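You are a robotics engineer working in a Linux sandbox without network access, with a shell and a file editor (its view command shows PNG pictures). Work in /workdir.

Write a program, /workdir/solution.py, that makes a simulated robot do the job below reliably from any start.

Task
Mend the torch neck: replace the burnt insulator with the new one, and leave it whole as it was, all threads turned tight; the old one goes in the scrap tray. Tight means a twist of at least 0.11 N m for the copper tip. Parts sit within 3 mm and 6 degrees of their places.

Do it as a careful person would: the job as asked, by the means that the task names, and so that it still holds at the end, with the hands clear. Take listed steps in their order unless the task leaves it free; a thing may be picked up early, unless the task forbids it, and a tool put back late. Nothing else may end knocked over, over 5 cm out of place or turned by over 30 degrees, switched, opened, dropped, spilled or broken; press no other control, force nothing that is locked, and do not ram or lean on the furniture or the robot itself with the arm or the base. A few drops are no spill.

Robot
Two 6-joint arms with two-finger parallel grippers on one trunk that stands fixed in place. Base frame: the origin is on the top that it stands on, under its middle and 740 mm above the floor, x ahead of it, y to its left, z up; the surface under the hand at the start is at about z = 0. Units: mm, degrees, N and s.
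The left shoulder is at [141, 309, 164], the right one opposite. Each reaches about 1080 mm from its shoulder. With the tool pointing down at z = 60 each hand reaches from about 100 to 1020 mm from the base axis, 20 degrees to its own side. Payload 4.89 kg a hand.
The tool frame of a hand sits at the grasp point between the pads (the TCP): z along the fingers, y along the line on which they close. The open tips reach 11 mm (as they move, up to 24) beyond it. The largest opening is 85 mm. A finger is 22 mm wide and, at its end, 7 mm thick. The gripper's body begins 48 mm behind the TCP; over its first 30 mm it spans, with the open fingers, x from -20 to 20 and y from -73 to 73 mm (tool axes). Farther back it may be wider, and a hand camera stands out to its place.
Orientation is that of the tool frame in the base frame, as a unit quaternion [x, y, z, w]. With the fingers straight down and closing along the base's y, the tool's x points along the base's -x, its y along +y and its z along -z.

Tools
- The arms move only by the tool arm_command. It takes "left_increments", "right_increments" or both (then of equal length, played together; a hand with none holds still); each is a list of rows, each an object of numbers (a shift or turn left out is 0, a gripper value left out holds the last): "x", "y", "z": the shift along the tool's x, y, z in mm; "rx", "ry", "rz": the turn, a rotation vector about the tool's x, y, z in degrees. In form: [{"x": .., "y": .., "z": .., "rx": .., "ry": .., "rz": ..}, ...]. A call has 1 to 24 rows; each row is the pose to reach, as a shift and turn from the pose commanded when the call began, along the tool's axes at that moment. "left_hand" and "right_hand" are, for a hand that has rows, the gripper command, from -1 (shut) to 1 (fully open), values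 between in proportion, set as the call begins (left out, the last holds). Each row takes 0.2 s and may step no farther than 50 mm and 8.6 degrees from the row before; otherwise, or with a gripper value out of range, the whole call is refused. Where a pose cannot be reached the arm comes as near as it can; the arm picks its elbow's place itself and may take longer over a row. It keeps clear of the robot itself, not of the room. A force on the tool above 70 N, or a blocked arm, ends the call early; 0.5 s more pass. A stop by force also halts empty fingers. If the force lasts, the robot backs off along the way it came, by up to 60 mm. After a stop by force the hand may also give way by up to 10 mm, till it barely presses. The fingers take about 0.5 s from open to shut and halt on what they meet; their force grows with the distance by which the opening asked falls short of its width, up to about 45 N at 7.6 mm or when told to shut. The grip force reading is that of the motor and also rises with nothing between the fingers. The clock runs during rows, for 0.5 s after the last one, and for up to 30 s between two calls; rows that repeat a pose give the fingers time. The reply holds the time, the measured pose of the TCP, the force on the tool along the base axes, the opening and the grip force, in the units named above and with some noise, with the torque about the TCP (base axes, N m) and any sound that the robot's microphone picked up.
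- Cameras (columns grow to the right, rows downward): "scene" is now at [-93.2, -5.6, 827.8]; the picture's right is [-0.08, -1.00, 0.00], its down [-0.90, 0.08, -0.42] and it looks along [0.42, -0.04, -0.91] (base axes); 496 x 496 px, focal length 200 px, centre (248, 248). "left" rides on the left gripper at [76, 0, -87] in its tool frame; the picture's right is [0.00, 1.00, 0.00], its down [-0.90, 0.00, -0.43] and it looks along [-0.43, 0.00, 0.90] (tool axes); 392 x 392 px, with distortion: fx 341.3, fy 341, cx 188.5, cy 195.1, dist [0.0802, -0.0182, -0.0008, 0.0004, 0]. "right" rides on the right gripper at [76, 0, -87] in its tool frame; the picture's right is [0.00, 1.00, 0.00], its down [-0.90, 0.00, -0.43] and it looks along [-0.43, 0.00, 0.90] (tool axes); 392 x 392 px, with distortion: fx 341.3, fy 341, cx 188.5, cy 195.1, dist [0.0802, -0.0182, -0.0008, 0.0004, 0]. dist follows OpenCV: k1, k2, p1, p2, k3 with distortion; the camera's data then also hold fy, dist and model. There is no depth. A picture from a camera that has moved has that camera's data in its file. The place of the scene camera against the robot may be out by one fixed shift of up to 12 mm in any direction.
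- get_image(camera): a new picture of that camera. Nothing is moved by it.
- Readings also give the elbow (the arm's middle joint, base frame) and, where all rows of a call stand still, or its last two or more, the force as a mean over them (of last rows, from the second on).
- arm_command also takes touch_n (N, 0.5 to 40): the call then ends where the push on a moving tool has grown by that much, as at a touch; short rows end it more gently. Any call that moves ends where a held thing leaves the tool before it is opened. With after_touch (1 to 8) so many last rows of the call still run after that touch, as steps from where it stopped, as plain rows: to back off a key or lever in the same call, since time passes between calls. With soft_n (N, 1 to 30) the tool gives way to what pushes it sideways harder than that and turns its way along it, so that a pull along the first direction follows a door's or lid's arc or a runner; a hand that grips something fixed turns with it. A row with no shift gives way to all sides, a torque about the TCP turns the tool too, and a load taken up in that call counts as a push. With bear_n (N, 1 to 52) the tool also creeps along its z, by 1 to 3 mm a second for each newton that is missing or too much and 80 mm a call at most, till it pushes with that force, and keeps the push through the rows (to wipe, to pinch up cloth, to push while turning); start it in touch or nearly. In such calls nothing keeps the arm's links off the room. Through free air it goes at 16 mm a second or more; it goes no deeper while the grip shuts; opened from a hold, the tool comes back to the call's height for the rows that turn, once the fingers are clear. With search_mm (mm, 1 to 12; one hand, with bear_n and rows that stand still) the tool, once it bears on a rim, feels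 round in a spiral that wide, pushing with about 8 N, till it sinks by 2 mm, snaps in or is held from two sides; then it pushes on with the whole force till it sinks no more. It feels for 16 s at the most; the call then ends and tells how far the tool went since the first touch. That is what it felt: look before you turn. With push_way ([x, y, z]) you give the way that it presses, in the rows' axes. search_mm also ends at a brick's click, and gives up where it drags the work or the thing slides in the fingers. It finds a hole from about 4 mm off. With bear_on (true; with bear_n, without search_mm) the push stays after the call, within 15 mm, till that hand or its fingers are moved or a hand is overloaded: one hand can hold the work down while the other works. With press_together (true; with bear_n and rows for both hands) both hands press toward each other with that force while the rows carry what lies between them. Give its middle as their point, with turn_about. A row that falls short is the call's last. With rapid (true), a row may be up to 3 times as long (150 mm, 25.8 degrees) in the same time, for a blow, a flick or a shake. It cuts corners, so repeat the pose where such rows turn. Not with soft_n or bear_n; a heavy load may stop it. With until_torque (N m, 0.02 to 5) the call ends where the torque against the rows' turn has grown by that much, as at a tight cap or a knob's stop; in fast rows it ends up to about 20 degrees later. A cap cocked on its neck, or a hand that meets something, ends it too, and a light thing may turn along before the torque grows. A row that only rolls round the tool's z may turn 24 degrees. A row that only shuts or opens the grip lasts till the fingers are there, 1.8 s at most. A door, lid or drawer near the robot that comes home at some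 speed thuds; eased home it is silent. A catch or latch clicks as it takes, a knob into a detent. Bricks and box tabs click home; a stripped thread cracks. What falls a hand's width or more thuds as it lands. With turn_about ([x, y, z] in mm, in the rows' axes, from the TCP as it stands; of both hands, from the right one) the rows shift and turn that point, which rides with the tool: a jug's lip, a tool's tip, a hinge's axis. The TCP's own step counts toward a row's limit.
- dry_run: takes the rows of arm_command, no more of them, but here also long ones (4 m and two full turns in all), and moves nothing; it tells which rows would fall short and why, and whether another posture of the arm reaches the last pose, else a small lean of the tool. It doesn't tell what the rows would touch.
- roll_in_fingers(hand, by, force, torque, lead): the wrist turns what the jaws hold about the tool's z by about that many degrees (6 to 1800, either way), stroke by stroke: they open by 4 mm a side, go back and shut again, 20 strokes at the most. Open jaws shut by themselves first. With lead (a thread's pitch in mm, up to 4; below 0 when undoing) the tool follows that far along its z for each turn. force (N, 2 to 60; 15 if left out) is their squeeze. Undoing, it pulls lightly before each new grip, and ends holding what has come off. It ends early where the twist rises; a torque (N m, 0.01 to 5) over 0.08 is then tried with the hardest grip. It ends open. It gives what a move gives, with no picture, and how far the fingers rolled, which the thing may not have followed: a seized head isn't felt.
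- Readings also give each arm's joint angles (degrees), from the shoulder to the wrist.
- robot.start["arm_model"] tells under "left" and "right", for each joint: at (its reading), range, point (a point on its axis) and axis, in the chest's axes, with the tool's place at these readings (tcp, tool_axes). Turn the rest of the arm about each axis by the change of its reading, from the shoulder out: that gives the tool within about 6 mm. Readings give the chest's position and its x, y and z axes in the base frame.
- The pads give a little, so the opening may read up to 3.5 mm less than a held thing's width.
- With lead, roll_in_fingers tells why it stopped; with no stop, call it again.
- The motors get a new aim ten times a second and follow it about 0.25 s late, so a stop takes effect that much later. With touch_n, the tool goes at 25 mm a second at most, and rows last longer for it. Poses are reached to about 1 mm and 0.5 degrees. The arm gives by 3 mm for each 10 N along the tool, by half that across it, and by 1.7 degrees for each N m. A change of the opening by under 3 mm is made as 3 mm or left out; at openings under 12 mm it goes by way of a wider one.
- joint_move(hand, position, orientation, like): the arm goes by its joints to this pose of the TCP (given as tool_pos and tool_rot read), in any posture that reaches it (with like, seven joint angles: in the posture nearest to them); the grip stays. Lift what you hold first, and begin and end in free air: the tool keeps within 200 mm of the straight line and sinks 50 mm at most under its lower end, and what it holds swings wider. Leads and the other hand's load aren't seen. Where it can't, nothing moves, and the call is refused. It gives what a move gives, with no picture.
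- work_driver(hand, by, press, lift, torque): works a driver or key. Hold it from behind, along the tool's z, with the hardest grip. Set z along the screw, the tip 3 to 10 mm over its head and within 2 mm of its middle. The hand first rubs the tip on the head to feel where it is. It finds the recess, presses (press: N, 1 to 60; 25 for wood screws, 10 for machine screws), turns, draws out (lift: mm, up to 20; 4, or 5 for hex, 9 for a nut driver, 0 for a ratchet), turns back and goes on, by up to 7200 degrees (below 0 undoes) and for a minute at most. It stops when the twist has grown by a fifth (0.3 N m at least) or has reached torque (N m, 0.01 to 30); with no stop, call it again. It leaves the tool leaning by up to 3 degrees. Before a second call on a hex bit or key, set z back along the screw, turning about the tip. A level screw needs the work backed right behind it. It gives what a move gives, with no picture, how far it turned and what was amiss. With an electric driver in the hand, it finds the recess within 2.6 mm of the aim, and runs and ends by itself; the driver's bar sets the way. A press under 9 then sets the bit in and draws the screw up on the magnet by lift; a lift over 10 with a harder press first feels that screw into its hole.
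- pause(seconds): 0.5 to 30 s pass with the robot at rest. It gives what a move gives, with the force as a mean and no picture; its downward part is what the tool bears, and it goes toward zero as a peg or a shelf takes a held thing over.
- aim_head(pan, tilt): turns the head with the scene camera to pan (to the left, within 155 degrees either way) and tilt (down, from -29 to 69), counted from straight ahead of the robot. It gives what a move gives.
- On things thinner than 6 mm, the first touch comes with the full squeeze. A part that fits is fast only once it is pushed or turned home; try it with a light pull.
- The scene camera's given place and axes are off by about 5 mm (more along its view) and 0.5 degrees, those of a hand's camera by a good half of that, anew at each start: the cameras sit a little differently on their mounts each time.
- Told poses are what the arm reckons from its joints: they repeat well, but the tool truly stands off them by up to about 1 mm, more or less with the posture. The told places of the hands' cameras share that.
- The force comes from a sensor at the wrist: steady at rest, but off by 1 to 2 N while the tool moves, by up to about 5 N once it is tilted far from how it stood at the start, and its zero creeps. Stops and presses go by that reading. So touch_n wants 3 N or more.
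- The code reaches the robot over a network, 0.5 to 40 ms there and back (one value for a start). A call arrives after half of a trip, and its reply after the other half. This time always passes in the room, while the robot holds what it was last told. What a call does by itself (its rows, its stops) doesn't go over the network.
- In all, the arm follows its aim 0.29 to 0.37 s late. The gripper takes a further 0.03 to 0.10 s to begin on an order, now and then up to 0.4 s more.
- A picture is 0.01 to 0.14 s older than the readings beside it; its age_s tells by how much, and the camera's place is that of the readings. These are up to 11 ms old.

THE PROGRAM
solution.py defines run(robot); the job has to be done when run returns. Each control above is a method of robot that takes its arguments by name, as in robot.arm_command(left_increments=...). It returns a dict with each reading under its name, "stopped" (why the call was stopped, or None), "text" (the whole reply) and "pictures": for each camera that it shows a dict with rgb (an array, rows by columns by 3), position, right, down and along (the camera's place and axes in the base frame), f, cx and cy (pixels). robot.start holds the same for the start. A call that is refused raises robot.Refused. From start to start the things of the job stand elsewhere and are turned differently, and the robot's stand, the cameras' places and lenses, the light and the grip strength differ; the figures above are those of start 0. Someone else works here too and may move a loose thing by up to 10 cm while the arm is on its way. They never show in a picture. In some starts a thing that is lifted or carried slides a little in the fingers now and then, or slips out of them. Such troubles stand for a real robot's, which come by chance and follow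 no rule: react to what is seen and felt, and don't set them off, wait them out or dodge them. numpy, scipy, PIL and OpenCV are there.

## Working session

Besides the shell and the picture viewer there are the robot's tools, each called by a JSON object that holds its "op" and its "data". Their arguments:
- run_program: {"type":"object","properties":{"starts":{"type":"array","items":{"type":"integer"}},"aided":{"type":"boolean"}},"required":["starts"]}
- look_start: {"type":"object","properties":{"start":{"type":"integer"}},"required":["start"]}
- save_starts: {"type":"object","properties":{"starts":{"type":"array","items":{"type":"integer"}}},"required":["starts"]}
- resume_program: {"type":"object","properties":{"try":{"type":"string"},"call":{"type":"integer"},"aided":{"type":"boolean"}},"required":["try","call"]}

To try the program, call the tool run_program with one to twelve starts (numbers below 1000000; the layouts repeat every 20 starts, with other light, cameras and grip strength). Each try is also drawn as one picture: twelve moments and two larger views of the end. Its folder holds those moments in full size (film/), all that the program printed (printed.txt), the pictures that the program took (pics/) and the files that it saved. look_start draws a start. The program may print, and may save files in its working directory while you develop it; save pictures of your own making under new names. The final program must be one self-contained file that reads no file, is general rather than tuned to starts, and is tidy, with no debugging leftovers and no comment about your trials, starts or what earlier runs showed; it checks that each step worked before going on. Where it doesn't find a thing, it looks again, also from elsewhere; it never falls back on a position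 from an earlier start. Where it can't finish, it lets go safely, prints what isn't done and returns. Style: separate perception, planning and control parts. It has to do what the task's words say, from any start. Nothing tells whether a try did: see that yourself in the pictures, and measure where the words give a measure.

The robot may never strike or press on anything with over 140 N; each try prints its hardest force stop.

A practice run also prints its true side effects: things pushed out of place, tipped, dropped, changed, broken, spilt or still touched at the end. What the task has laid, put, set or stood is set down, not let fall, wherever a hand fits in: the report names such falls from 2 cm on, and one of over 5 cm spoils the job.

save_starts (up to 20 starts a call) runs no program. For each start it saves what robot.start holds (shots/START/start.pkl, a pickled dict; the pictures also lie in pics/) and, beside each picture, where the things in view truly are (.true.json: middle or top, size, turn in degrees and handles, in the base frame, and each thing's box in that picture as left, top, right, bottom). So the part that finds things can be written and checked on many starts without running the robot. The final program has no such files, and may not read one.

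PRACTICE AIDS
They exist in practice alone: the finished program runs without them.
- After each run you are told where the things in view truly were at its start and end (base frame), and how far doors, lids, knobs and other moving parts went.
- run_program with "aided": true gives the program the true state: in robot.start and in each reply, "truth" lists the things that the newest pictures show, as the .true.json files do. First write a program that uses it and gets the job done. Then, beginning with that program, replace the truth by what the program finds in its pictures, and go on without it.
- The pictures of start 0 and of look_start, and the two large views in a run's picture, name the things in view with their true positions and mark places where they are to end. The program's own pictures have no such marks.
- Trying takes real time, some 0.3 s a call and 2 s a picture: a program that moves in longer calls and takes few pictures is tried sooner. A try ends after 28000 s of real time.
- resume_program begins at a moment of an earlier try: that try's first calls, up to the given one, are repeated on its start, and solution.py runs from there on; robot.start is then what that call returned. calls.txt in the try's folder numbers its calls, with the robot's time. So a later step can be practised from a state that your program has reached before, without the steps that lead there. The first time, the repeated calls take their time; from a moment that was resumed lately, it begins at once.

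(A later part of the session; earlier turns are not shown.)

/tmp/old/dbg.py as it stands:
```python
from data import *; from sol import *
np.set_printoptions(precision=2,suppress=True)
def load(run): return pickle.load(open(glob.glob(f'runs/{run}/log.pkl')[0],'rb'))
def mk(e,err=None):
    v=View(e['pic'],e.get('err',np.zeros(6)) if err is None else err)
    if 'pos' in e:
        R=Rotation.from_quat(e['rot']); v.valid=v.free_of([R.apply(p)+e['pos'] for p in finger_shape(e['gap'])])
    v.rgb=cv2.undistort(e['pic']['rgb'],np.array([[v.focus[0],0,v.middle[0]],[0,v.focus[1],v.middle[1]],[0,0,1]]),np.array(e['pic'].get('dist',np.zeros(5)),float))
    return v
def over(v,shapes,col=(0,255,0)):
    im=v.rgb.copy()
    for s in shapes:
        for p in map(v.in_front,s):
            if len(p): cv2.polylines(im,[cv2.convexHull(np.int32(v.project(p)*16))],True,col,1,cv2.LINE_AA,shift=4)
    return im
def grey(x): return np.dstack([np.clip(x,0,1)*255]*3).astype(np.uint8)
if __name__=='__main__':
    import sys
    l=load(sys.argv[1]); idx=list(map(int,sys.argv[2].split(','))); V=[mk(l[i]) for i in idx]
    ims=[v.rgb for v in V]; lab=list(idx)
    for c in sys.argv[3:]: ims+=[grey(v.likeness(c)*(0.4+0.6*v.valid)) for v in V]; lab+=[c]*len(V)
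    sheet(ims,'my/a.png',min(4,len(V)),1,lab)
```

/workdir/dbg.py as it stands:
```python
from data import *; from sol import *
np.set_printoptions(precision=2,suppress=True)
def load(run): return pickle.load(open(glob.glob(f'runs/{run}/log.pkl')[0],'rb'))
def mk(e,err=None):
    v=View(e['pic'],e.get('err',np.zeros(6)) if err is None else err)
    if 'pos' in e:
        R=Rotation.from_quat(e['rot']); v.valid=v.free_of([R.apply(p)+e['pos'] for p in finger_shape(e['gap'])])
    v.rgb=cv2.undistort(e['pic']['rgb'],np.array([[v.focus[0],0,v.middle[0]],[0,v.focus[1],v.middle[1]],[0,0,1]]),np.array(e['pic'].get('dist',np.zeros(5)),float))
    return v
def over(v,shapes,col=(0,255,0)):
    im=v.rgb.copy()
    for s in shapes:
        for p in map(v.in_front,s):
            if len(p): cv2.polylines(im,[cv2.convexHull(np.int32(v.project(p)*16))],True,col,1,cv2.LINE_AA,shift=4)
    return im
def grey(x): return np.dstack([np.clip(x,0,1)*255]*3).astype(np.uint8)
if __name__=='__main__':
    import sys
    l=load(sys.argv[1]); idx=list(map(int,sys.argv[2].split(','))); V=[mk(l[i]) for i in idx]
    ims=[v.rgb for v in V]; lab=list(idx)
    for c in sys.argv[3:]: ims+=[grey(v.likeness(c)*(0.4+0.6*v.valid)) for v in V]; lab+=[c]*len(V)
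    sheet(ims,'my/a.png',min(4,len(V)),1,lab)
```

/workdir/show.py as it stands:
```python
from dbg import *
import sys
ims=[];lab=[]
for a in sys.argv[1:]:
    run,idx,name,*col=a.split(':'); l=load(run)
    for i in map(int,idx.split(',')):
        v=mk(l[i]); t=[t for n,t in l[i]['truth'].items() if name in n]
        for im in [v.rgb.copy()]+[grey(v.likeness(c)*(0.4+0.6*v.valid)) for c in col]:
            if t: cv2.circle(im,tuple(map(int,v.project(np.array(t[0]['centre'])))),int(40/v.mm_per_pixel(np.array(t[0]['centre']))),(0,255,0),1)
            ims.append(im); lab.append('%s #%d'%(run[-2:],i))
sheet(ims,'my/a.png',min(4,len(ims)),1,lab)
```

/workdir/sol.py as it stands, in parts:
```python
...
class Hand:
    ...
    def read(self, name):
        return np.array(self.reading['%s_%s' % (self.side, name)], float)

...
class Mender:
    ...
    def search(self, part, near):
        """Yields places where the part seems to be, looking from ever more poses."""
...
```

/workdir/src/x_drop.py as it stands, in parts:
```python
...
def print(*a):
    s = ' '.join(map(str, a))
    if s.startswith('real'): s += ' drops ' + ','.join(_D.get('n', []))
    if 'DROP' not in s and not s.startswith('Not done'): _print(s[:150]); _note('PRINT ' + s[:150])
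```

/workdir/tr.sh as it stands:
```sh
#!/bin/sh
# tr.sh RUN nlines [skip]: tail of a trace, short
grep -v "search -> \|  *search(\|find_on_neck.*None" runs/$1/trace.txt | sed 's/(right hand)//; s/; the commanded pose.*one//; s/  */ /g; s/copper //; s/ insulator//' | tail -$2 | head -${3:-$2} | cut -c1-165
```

{"op": "run_program", "data": {"starts": [50,51,52,53,54,55,56,57,58,59], "aided": true}}

```text
start 50: the program ran to its end; ended at 504 s after 348 calls; force stops 0; side effects: none; picture: runs/062_start50/film.png
truly, at the start (base frame, mm): new insulator middle [198.0, -52.0, 8.0], turned 157.0 degrees; copper nozzle middle [305.0, 45.0, 109.0], turned -90.0 degrees; neck scrap top [376.0, -127.0, 4.0], turned 126.0 degrees; leaflet middle [582.0, 298.0, 133.0], turned -77.0 degrees; ball valve lever middle [526.0, -399.0, 48.0], turned to 0.0 degrees (shut 90.0, open 0.0); scrap tray middle [376.0, -127.0, 14.0], turned 126.0 degrees; ball valve middle [520.0, -385.0, 22.0], turned -65.0 degrees
truly, at the end (base frame, mm): copper tip middle [305.0, 45.0, 121.0], turned -140.0 degrees; copper nozzle middle [305.0, 45.0, 109.0], turned -104.0 degrees; burnt insulator middle [376.0, -128.0, 12.0], turned -150.0 degrees; neck scrap top [376.0, -127.0, 4.0], turned 126.0 degrees; scrap tray middle [376.0, -127.0, 14.0], turned 126.0 degrees; ball valve lever middle [526.0, -399.0, 48.0], turned to 0.0 degrees (shut 90.0, open 0.0)
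truly, parts that move: ball valve lever turns from 90 (shut) to 0 (open) degrees: 0 at the start, 0 to 0 on the way, 0 at the end
The neck is mended, its tip tight at 0.18 N m; the burnt insulator is in the tray.
real 552 sim 504 drops diffuser,nozzle

start 51: the program ran to its end; ended at 492 s after 357 calls; force stops 0; side effects: none; picture: runs/062_start51/film.png
truly, at the start (base frame, mm): new insulator middle [252.0, 11.0, 8.0], turned -52.0 degrees; copper nozzle middle [155.0, 95.0, 109.0], turned -90.0 degrees; neck scrap top [172.0, -95.0, 4.0], turned 93.0 degrees; leaflet middle [417.0, 356.0, 133.0], turned -76.0 degrees
truly, at the end (base frame, mm): copper tip middle [155.0, 95.0, 121.0], turned 142.0 degrees; copper nozzle middle [155.0, 95.0, 109.0], turned -103.0 degrees; burnt insulator middle [170.0, -96.0, 12.0], turned -90.0 degrees; neck scrap top [172.0, -95.0, 4.0], turned 93.0 degrees; scrap tray middle [172.0, -95.0, 14.0], turned 93.0 degrees; ball valve lever middle [376.0, -349.0, 48.0], turned to 0.0 degrees (shut 90.0, open 0.0); ball valve middle [370.0, -335.0, 22.0], turned -65.0 degrees
truly, parts that move: ball valve lever turns from 90 (shut) to 0 (open) degrees: 0 at the start, 0 to 0 on the way, 0 at the end
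Trying again, since the copper nozzle slipped.
The neck is mended, its tip tight at 0.18 N m; the burnt insulator is in the tray.
real 553 sim 492 drops tip

start 52: the program ran to its end; ended at 676 s after 498 calls; force stops 0; side effects: none; picture: runs/062_start52/film.png
truly, at the start (base frame, mm): copper nozzle middle [255.0, 45.0, 109.0], turned -90.0 degrees; neck scrap top [329.0, -92.0, 4.0], turned -42.0 degrees; leaflet middle [600.0, 236.0, 133.0], turned -94.0 degrees; ball valve lever middle [476.0, -399.0, 48.0], turned to 0.0 degrees (shut 90.0, open 0.0); scrap tray middle [329.0, -92.0, 14.0], turned -42.0 degrees; ball valve middle [470.0, -385.0, 22.0], turned -65.0 degrees
truly, at the end (base frame, mm): copper nozzle middle [255.0, 45.0, 109.0], turned 64.0 degrees; burnt insulator middle [328.0, -96.0, 15.0], turned 76.0 degrees; neck scrap top [329.0, -92.0, 4.0], turned -42.0 degrees; scrap tray middle [329.0, -92.0, 14.0], turned -42.0 degrees; ball valve lever middle [476.0, -399.0, 48.0], turned to 0.0 degrees (shut 90.0, open 0.0); ball valve middle [470.0, -385.0, 22.0], turned -65.0 degrees
truly, parts that move: ball valve lever turns from 90 (shut) to 0 (open) degrees: 0 at the start, 0 to 0 on the way, 0 at the end
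Trying again, since the copper tip slipped.
The neck is mended, its tip tight at 0.16 N m; the burnt insulator is in the tray.
real 777 sim 676 drops nozzle,tip,burnt,tip,nozzle

start 53: the program ran to its end; ended at 1048 s after 710 calls; force stops 0; side effects: none; picture: runs/062_start53/film.png
truly, at the start (base frame, mm): new insulator middle [160.0, 57.0, 8.0], turned -85.0 degrees; copper nozzle middle [305.0, 145.0, 109.0], turned -90.0 degrees; neck scrap top [335.0, -96.0, 4.0], turned 78.0 degrees; leaflet middle [562.0, 268.0, 133.0], turned -76.0 degrees; scrap tray middle [335.0, -96.0, 14.0], turned 78.0 degrees; ball valve lever middle [526.0, -299.0, 48.0], turned to 0.0 degrees (shut 90.0, open 0.0); ball valve middle [520.0, -285.0, 22.0], turned -65.0 degrees
truly, at the end (base frame, mm): copper nozzle middle [183.0, -425.0, 14.0], turned -97.0 degrees; burnt insulator middle [334.0, -98.0, 12.0], turned -90.0 degrees; neck scrap top [335.0, -96.0, 4.0], turned 78.0 degrees; scrap tray middle [335.0, -96.0, 14.0], turned 78.0 degrees; ball valve lever middle [526.0, -299.0, 48.0], turned to 0.0 degrees (shut 90.0, open 0.0); ball valve middle [520.0, -285.0, 22.0], turned -65.0 degrees
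truly, parts that move: ball valve lever turns from 90 (shut) to 0 (open) degrees: 0 at the start, 0 to 0 on the way, 0 at the end
Trying again, since there is no free way for the hand.
The left hand gives up, since the copper nozzle was not found within reach.
Trying again, since there is no free way for the hand.
The left hand gives up, since the copper nozzle was not found within reach.
Stopped at pushing the nozzle on: there is no free way for the hand.
real 1035 sim 1048 drops nozzle,new,diffuser,nozzle

start 54: the program ran to its end; ended at 91 s after 65 calls; force stops 0; side effects: none; picture: runs/062_start54/film.png
truly, at the start (base frame, mm): new insulator middle [282.0, -158.0, 8.0], turned -112.0 degrees; copper nozzle middle [305.0, 145.0, 109.0], turned -90.0 degrees; neck scrap top [398.0, 20.0, 4.0], turned -17.0 degrees; leaflet middle [545.0, 378.0, 133.0], turned -92.0 degrees; scrap tray middle [398.0, 20.0, 14.0], turned -17.0 degrees; ball valve lever middle [526.0, -298.0, 48.0], turned to 0.0 degrees (shut 90.0, open 0.0)
truly, at the end (base frame, mm): new insulator middle [282.0, -158.0, 8.0], turned -112.0 degrees; ball valve lever middle [526.0, -298.0, 48.0], turned to 0.0 degrees (shut 90.0, open 0.0); ball valve middle [520.0, -285.0, 22.0], turned -65.0 degrees; leaflet middle [545.0, 378.0, 133.0], turned -92.0 degrees
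truly, parts that move: ball valve lever turns from 90 (shut) to 0 (open) degrees: 0 at the start, 0 to 0 on the way, 0 at the end
Trying again, since there is no free way for the hand.
The left hand gives up, since the left arm was held up: stopped in row 5 (left hand): the arm was blocked (upper arm on something outside); the comman
Stopped at taking off the nozzle: the left arm was held up: stopped in row 6 (left hand): the arm was blocked (upper arm on something outside); the co
The hand could not be raised: the left arm was held up: stopped in row 7 (left hand): the arm was blocked (upper arm on something outside); the comman
real 103 sim 91 drops nozzle

start 55: the program ran to its end; ended at 591 s after 428 calls; force stops 0; side effects: none; picture: runs/062_start55/film.png
truly, at the start (base frame, mm): copper nozzle middle [305.0, 45.0, 109.0], turned -90.0 degrees; neck scrap top [223.0, -82.0, 4.0], turned 17.0 degrees; leaflet middle [603.0, 288.0, 133.0], turned -90.0 degrees; ball valve lever middle [526.0, -399.0, 48.0], turned to 0.0 degrees (shut 90.0, open 0.0); ball valve middle [520.0, -385.0, 22.0], turned -65.0 degrees
truly, at the end (base frame, mm): copper nozzle middle [305.0, 45.0, 109.0], turned -150.0 degrees; burnt insulator middle [221.0, -83.0, 12.0], turned -104.0 degrees; neck scrap top [223.0, -82.0, 4.0], turned 17.0 degrees; scrap tray middle [223.0, -82.0, 14.0], turned 17.0 degrees; ball valve middle [520.0, -385.0, 22.0], turned -65.0 degrees
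truly, parts that move: ball valve lever turns from 90 (shut) to 0 (open) degrees: 0 at the start, 0 to 0 on the way, 0 at the end
The neck is mended, its tip tight at 0.17 N m; the burnt insulator is in the tray.
real 627 sim 591 drops diffuser,diffuser,tip

start 56: the program ran to its end; ended at 675 s after 492 calls; force stops 0; side effects: none; picture: runs/062_start56/film.png
truly, at the start (base frame, mm): new insulator middle [344.0, -23.0, 8.0], turned 160.0 degrees; copper tip middle [305.0, 95.0, 121.0], turned -90.0 degrees; copper nozzle middle [305.0, 95.0, 109.0], turned -90.0 degrees; neck scrap top [233.0, -51.0, 4.0], turned 8.0 degrees; leaflet middle [543.0, 228.0, 133.0], turned -84.0 degrees; scrap tray middle [233.0, -51.0, 14.0], turned 8.0 degrees
truly, at the end (base frame, mm): copper nozzle middle [305.0, 95.0, 109.0], turned 61.0 degrees; burnt insulator middle [231.0, -51.0, 12.0], turned -45.0 degrees; neck scrap top [233.0, -51.0, 4.0], turned 8.0 degrees; scrap tray middle [233.0, -51.0, 14.0], turned 8.0 degrees; ball valve lever middle [526.0, -349.0, 48.0], turned to 0.0 degrees (shut 90.0, open 0.0); ball valve middle [520.0, -335.0, 22.0], turned -65.0 degrees
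truly, parts that move: ball valve lever turns from 90 (shut) to 0 (open) degrees: 0 at the start, 0 to 0 on the way, 0 at the end
Trying again, since the copper tip slipped.
Trying again, since the copper nozzle slipped.
The neck is mended, its tip tight at 0.18 N m; the burnt insulator is in the tray.
real 765 sim 675 drops nozzle,tip,diffuser,new

start 57: the program ran to its end; ended at 550 s after 498 calls; force stops 0; side effects: none; picture: runs/062_start57/film.png
truly, at the start (base frame, mm): new insulator middle [146.0, 231.0, 8.0], turned 68.0 degrees; copper nozzle middle [205.0, 145.0, 109.0], turned -90.0 degrees; neck scrap top [222.0, -99.0, 4.0], turned -81.0 degrees; leaflet middle [447.0, 458.0, 133.0], turned -85.0 degrees
truly, at the end (base frame, mm): copper nozzle middle [205.0, 145.0, 109.0], turned -90.0 degrees; burnt insulator middle [222.0, -99.0, 12.0], turned -90.0 degrees; neck scrap top [222.0, -99.0, 4.0], turned -81.0 degrees; scrap tray middle [222.0, -99.0, 14.0], turned -81.0 degrees; ball valve lever middle [426.0, -299.0, 48.0], turned to 0.0 degrees (shut 90.0, open 0.0); ball valve middle [420.0, -285.0, 22.0], turned -65.0 degrees
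truly, parts that move: ball valve lever turns from 90 (shut) to 0 (open) degrees: 0 at the start, 0 to 0 on the way, 0 at the end
The neck is mended, its tip tight at 0.16 N m; the burnt insulator is in the tray.
real 645 sim 550 drops new,diffuser

start 58: the program ran to its end; ended at 491 s after 348 calls; force stops 0; side effects: none; picture: runs/062_start58/film.png
truly, at the start (base frame, mm): new insulator middle [400.0, 78.0, 8.0], turned -161.0 degrees; copper nozzle middle [255.0, 95.0, 109.0], turned -90.0 degrees; neck scrap top [185.0, -77.0, 4.0], turned -55.0 degrees; leaflet middle [562.0, 343.0, 133.0], turned -84.0 degrees
truly, at the end (base frame, mm): copper tip middle [255.0, 95.0, 121.0], turned -81.0 degrees; copper nozzle middle [255.0, 95.0, 109.0], turned -95.0 degrees; burnt insulator middle [185.0, -77.0, 12.0], turned 118.0 degrees; neck scrap top [185.0, -77.0, 4.0], turned -55.0 degrees; scrap tray middle [185.0, -77.0, 14.0], turned -55.0 degrees; ball valve lever middle [476.0, -348.0, 48.0], turned to 0.0 degrees (shut 90.0, open 0.0); ball valve middle [470.0, -335.0, 22.0], turned -65.0 degrees
truly, parts that move: ball valve lever turns from 90 (shut) to 0 (open) degrees: 0 at the start, 0 to 0 on the way, 0 at the end
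The neck is mended, its tip tight at 0.19 N m; the burnt insulator is in the tray.
real 543 sim 491 drops burnt,tip

start 59: the program ran to its end; ended at 344 s after 204 calls; force stops 0; side effects: none; picture: runs/062_start59/film.png
truly, at the start (base frame, mm): copper nozzle middle [305.0, 95.0, 109.0], turned -90.0 degrees; neck scrap top [476.0, -116.0, 4.0], turned -82.0 degrees; leaflet middle [546.0, 224.0, 133.0], turned -79.0 degrees; scrap tray middle [476.0, -116.0, 14.0], turned -82.0 degrees; ball valve lever middle [526.0, -349.0, 48.0], turned to 0.0 degrees (shut 90.0, open 0.0); ball valve middle [520.0, -335.0, 22.0], turned -65.0 degrees
truly, at the end (base frame, mm): new insulator middle [326.0, -161.0, 8.0], turned -157.0 degrees; copper tip middle [442.0, 65.0, 8.0], turned -105.0 degrees; copper nozzle middle [299.0, -20.0, 35.0], turned -90.0 degrees; neck scrap top [476.0, -116.0, 4.0], turned -82.0 degrees; scrap tray middle [476.0, -116.0, 14.0], turned -82.0 degrees; ball valve lever middle [526.0, -349.0, 48.0], turned to 0.0 degrees (shut 90.0, open 0.0); ball valve middle [520.0, -335.0, 22.0], turned -65.0 degrees
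truly, parts that move: ball valve lever turns from 90 (shut) to 0 (open) degrees: 0 at the start, 0 to 0 on the way, 0 at the end
Trying again, since there is no free way for the hand.
The left hand gives up, since there is no free way for the hand.
Trying again, since there is no free way for the hand.
The left hand gives up, since there is no free way for the hand.
Stopped at unscrewing the tip: there is no free way for the hand.
real 365 sim 344 drops nozzle,tip
```

```bash
cd /workdir; ./tr.sh 062_start54 26; echo; grep -n "DROP" -A18 runs/062_start59/trace.txt | tail -19 | cut -c1-160; echo; grep -n "DROP" -A16 runs/062_start53/trace.txt | tail -17 | cut -c1-160; grep -n "sight -> <nozzle\|PRINT" runs/062_start53/trace.txt | tail -8 | cut -c1-120
```

```text
 47.4 set_down(G<[269.9 25. 44.5] y0 t0> w28 g48)
 51.7 DROP nozzle at <[290.1 96. 178.5] y0 t0>
 54.5 sight(nozzle)
 58.1 look #8 <[288.1 86.3 250. ] y0 t0>
 58.1 find_part(nozzle) -> <nozzle [367.3 115.8 14. ] lying -12 slope 0> err [ 5.3 0.8 -4. ] tilt 103 yaw 44.0
 61.9 look #9 <[367.3 115.8 99. ] y0 t0>
 66.2 look #10 <[367.3 115.8 99. ] y105 t0>
 66.2 find_part(nozzle,([367.3 115.8 14. ],130)) -> <nozzle [363. 115.8 14. ] lying -15 slope 0> err [ 1. 0.8 -4. ] tilt 103 yaw 44.0
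 66.2 sight -> <nozzle [363. 115.8 14. ] lying -15 slope 0> 
 66.2 stand_up(<nozzle [363. 115.8 14. ] lying -15 slope 0>)
 66.2 take(<nozzle [363. 115.8 14. ] lying -15 slope 0>,None)
 66.2 PRINT Trying again, since there is no free way for the hand.
 66.2 hands_clear()
 71.4 retrieve_with_left(nozzle)
 76.3 sight(nozzle)
 85.5 TROUBLE the left arm was held up: stopped in row 5 (left hand): the arm was blocked (upper arm on something outside)
 85.5 !! the left upper arm leant on something, up to 59 N | hardest press of base, trunk or arm so far: 59 N | stops so far: 1 | stopped in row 5 (left hand): the a
 85.5 PRINT The left hand gives up, since the left arm was held up: stopped in row 5 (left hand): the arm was blocked (upper arm on something outside); the comman
 85.5 hands_clear()
 88.0 TROUBLE the left arm was held up: stopped in row 6 (left hand): the arm was blocked (upper arm on something outside)
 88.0 !! the left upper arm leant on something, up to 38 N | hardest press of base, trunk or arm so far: 59 N | stops so far: 2 | stopped in row 6 (left hand): the a
 88.0 PRINT Stopped at taking off the nozzle: the left arm was held up: stopped in row 6 (left hand): the arm was blocked (upper arm on something outside); the co
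 88.0 hands_clear()
 90.6 TROUBLE the left arm was held up: stopped in row 7 (left hand): the arm was blocked (upper arm on something outside)
 90.6 !! the left upper arm leant on something, up to 182 N | hardest press of base, trunk or arm so far: 171 N | stops so far: 3 | stopped in row 7 (left hand): the
 90.6 PRINT The hand could not be raised: the left arm was held up: stopped in row 7 (left hand): the arm was blocked (upper arm on something outside); the comman

65: 170.6    DROP copper tip at <[342.5 119.1 155.1] y182 t0>
66- 173.5  sight(copper tip)
67- 179.0   look #11 <[342.4 119.2 250. ] y0 t0>
68- 179.0   find_part(copper tip) -> None 
69- 183.0   look #12 <[342.4 119.2 250. ] y180 t0>
70- 183.0   find_part(copper tip) -> None 
71- 190.8   look #13 <[185.   94.6 380. ] y0 t0>
72- 190.8   find_part(copper tip) -> None 
73- 194.3   look #14 <[395.   94.6 380. ] y0 t0>
74- 194.3   find_part(copper tip) -> None 
75- 201.7   look #15 <[345.   94.6 380. ] y180 t0>
76- 201.7   find_part(copper tip) -> None 
77- 205.1   look #16 <[555.   94.6 380. ] y180 t0>
78- 205.1   find_part(copper tip) -> <tip [451.3  62.9  20. ] up> err [ 9.3 -2.1 12. ] tilt 90 yaw -105.0
79- 214.6   look #17 <[454.8  68.9  86. ] y60 t0>
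80- 214.6   find_part(copper tip,([451.3  62.9  20. ],130)) -> None 
81- 221.8   look #18 <[451.3  62.9 170. ] y-45 t0>
82- 226.2   look #19 <[451.3  62.9 170. ] y165 t0>
83- 226.2   find_part(copper tip,([451.3  62.9  20. ],130)) -> <tip [441.4  65.1   7. ] lying 165 slope 0> err [-0.6  0.1 -1. ] tilt 90 yaw -105.0 cpu 1.7

242: 470.1   DROP copper nozzle at <[255.7 129.3 176. ] y90 t0>
243- 472.9  sight(copper nozzle)
244- 478.9   look #36 <[264.4 131.4 250. ] y0 t0>
245- 478.9   find_part(copper nozzle) -> None 
246- 482.8   look #37 <[264.4 131.4 250. ] y180 t0>
247- 482.8   find_part(copper nozzle) -> None 
248- 490.6   look #38 <[185.7 144.8 380. ] y0 t0>
249- 490.6   find_part(copper nozzle) -> None 
250- 498.1   look #39 <[345.7 144.8 380. ] y180 t0>
251- 498.1   find_part(copper nozzle) -> None 
252- 506.7   look #40 <[-24.3 144.8 380. ] y0 t0>
253- 506.7   find_part(copper nozzle) -> None 
254- 510.9   look #41 <[395.7 144.8 380. ] y0 t0>
255- 510.9   find_part(copper nozzle) -> None 
256- 514.6   look #42 <[ 185.7 -125.2  380. ] y0 t0>
257- 514.6   find_part(copper nozzle) -> None 
258- 519.3   look #43 <[265.7  64.8 380. ] y90 t0>
272: 553.2  sight -> <nozzle [ 183.8 -426.    14. ] lying -7 slope 0> 
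275: 553.2  PRINT Trying again, since there is no free way for the hand.
347: 752.5   PRINT The left hand gives up, since the copper nozzle was not found within reach.
362: 796.6  sight -> <nozzle [ 183.5 -426.2   14. ] lying -7 slope 0> 
365: 796.6  PRINT Trying again, since there is no free way for the hand.
437: 997.1   PRINT The left hand gives up, since the copper nozzle was not found within reach.
452:1042.3  sight -> <nozzle [ 183.6 -426.1   14. ] lying -7 slope 0> 
455:1042.3 PRINT Stopped at pushing the nozzle on: there is no free way for the hand.
```

View /workdir/runs/062_start54/film.png

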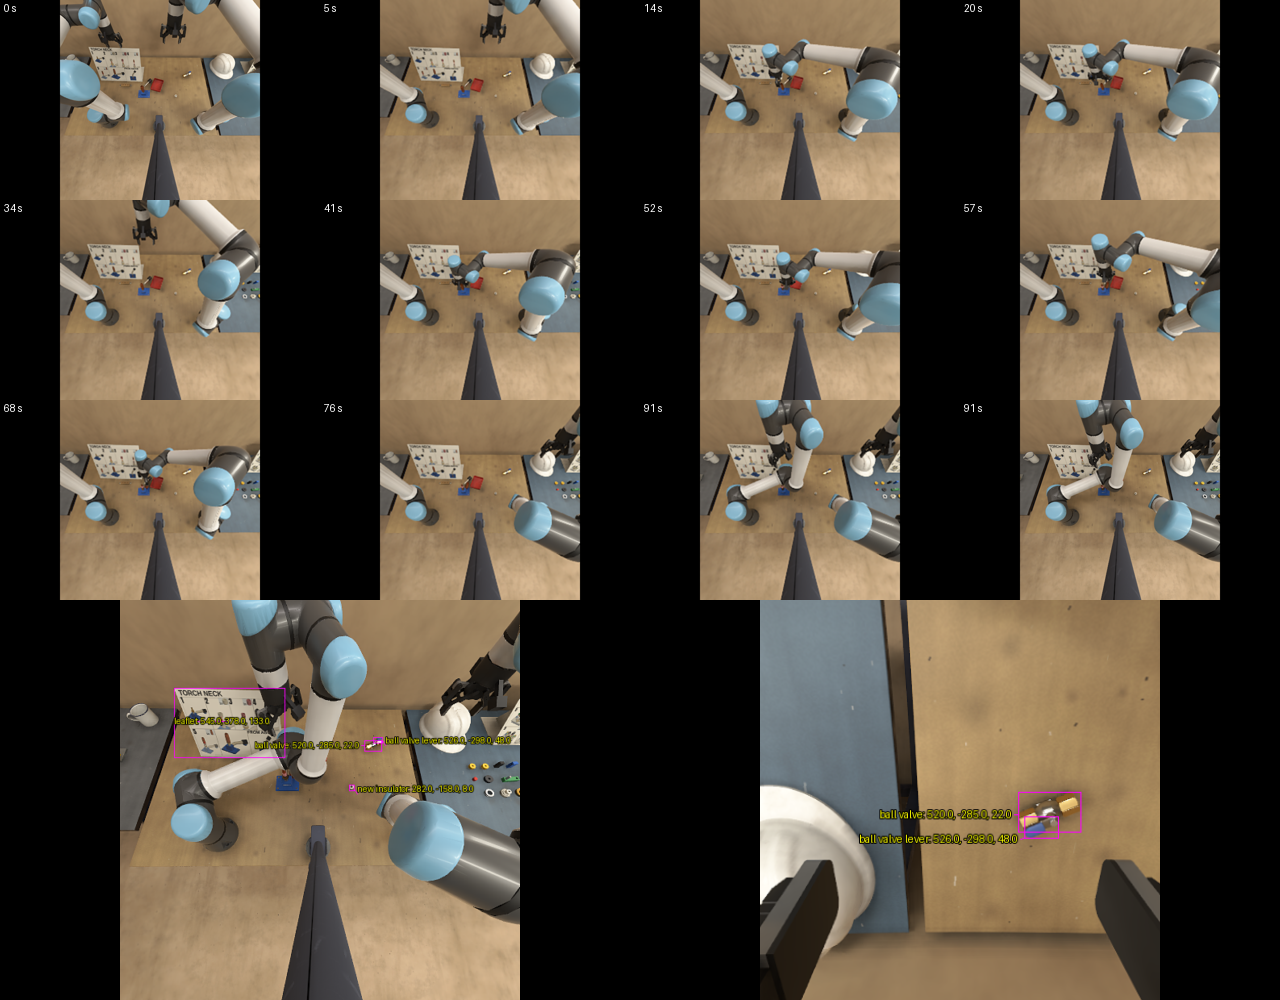

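```bash
cd /workdir; python3 show.py 062_start54:8,9,10:nozzle 062_start59:16,17,18,19:tip 062_start53:47:nozzle; grep -n "sight -> <tip" -A4 runs/062_start59/trace.txt | tail -24 | cut -c1-150; python3 - <<'E'
import pickle
s=pickle.load(open('shots/0/start.pkl','rb'))
import json; m=s['arm_model']['right']
for j in (m['joints'] if 'joints' in m else m): print(j if isinstance(j,dict) else (j,m[j]))
E
```

```text
--
97: 265.7   sight -> <tip [446.2  63.1   7. ] lying 165 slope 0> 
98- 265.7   stand_up(<tip [446.2  63.1   7. ] lying 165 slope 0>)
99- 265.7    take(<tip [446.2  63.1   7. ] lying 165 slope 0>,None)
100- 265.7   PRINT The left hand gives up, since there is no free way for the hand.
101- 265.7   hands_clear()
--
106: 289.4  sight -> <tip [441.9  64.4   7. ] lying 164 slope 0> 
107- 289.4  stand_up(<tip [441.9  64.4   7. ] lying 164 slope 0>)
108- 289.4   take(<tip [441.9  64.4   7. ] lying 164 slope 0>,None)
109- 289.4  PRINT Trying again, since there is no free way for the hand.
110- 289.4  hands_clear()
--
116: 313.0   sight -> <tip [446.   63.2   7. ] lying 165 slope 0> 
117- 313.0   stand_up(<tip [446.   63.2   7. ] lying 165 slope 0>)
118- 313.0    take(<tip [446.   63.2   7. ] lying 165 slope 0>,None)
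119- 313.0   PRINT The left hand gives up, since there is no free way for the hand.
120- 313.0   hands_clear()
--
125: 337.7  sight -> <tip [442.   64.6   7. ] lying 164 slope 0> 
126- 337.7  stand_up(<tip [442.   64.6   7. ] lying 164 slope 0>)
127- 337.7   take(<tip [442.   64.6   7. ] lying 164 slope 0>,None)
128- 337.7 PRINT Stopped at unscrewing the tip: there is no free way for the hand.
129- 337.7 hands_clear()
('at', [39.19, 19.57, 0.0, 69.88, 89.48, 90.01, 39.19])
('range', [[-170.0, 170.0], [-95.0, 112.0], [0.0, 0.0], [2.0, 164.0], [-66.0, 273.0], [-170.0, 170.0], [-175.0, 175.0]])
('point', [[60.0, -420.0, 0.0], [-27.2, -313.0, 0.0], [-27.2, -313.0, 0.0], [165.9, -324.6, 400.5], [469.7, -76.9, 404.3], [389.5, 21.5, 404.3], [467.0, 84.7, 304.3]])
('axis', [[0.0, 0.0, 1.0], [-0.6319, 0.775, 0.0], [0.0, 0.0, 0.0], [-0.6319, 0.775, 0.0], [0.6319, -0.775, 0.0], [-0.775, -0.6319, -0.0005], [0.0005, 0.0001, -1.0]])
('slides', [False, False, False, False, False, False, False])
('tcp', [467.1, 84.7, 162.3])
('tool_axes', [[-1.0, 0.0, -0.0005], [0.0, 1.0, 0.0001], [0.0005, 0.0001, -1.0]])
```

View /workdir/my/a.png

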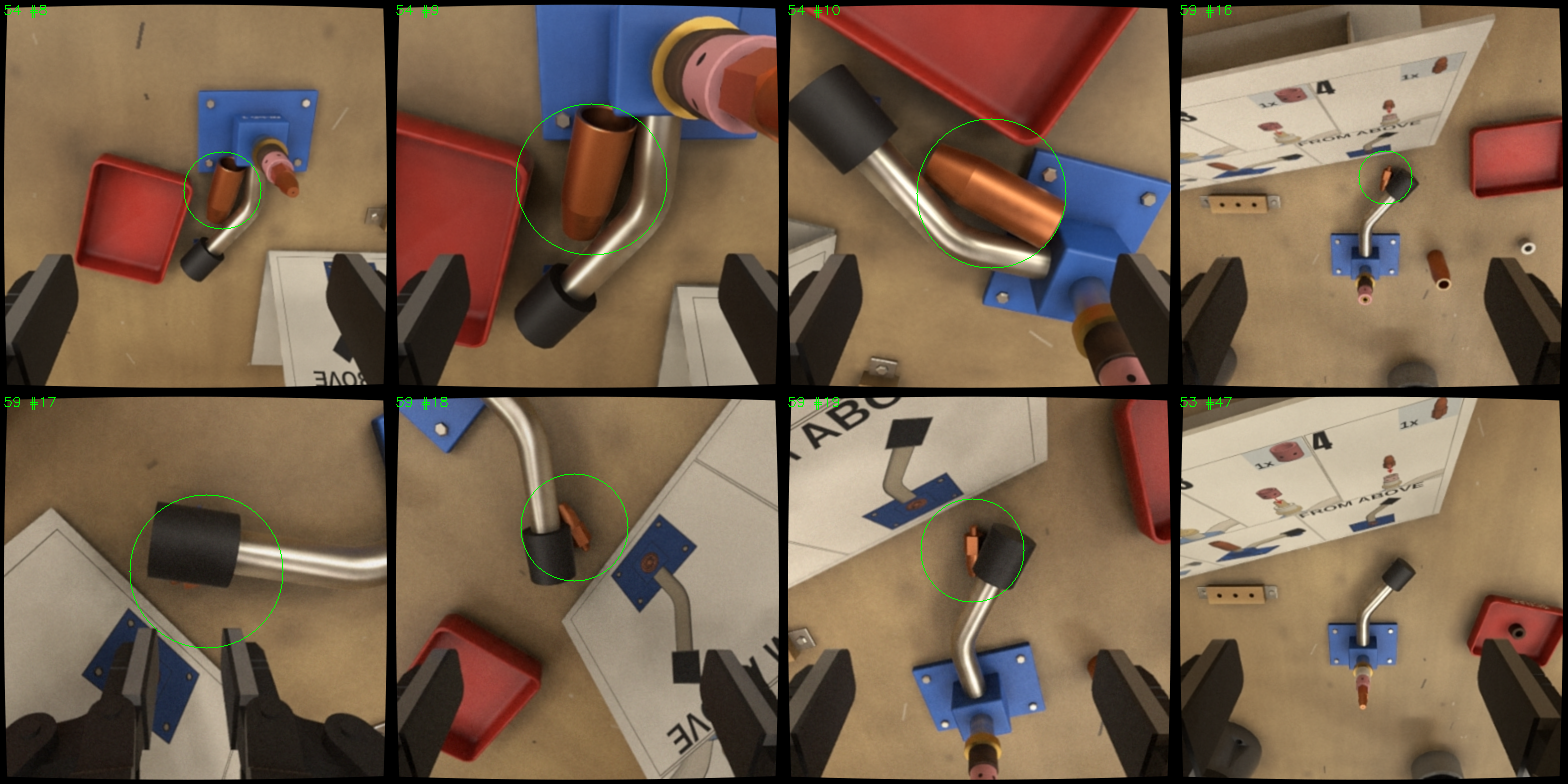

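```bash
cd /workdir; python3 - <<'E'
import glob,re,pickle,numpy as np
n=0;runs=0
for f in sorted(glob.glob('runs/0*/trace.txt')):
    L=open(f).read().split('\n')
    if not any('calibrate' in x for x in L): continue
    runs+=1
    neck=None;last=None
    for i,x in enumerate(L):
        m=re.search(r'take\(<(\w+) \[(.*?)\]',x)
        if m:
            last=(m.group(1),np.array(m.group(2).split(),float)); 
            if neck is None: neck=last[1][:2]
        if 'TROUBLE' in x and 'slipped' in x and last:
            m=re.search(r'<\[(.*?)\]',L[i+1]) 
            s=[re.search(r'sight -> <\w+ \[(.*?)\] (\w+)',y) for y in L[i:i+150]]; s=[k for k in s if k]
            if m:
                p=np.array(m.group(1).split(),float); q=s and np.array(s[0].group(1).split(),float)
                n+=1; print(f.split('/')[1],last[0],'from neck' if last[1][2]>60 else 'from bench','moved %.0f z %.0f neckdist %.0f'%(np.hypot(*(p-last[1])[:2]),p[2],np.hypot(*(p[:2]-neck))),s and '-> %s z %.0f, %.0f away'%(s[0].group(2),q[2],np.hypot(*(q-p)[:2])))
print(n,runs)
E
```

```text
042_start10 tip from bench moved 0 z 72 neckdist 111 []
042_start13 diffuser from bench moved 9 z 76 neckdist 201 -> lying z 9, 163 away
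050_start34 diffuser from bench moved 28 z 77 neckdist 208 -> up z 9, 246 away
050_start34 tip from bench moved 26 z 81 neckdist 80 -> up z 20, 14 away
058_start41 nozzle from neck moved 81 z 94 neckdist 81 -> lying z 14, 102 away
058_start42 nozzle from bench moved 39 z 200 neckdist 40 -> lying z 14, 47 away
058_start43 insulator from bench moved 79 z 75 neckdist 153 -> up z 8, 53 away
062_start52 tip from bench moved 19 z 76 neckdist 98 -> up z 20, 19 away
062_start56 tip from bench moved 83 z 164 neckdist 27 -> up z 28, 12 away
062_start56 nozzle from bench moved 1 z 93 neckdist 119 -> up z 35, 18 away
10 91
```

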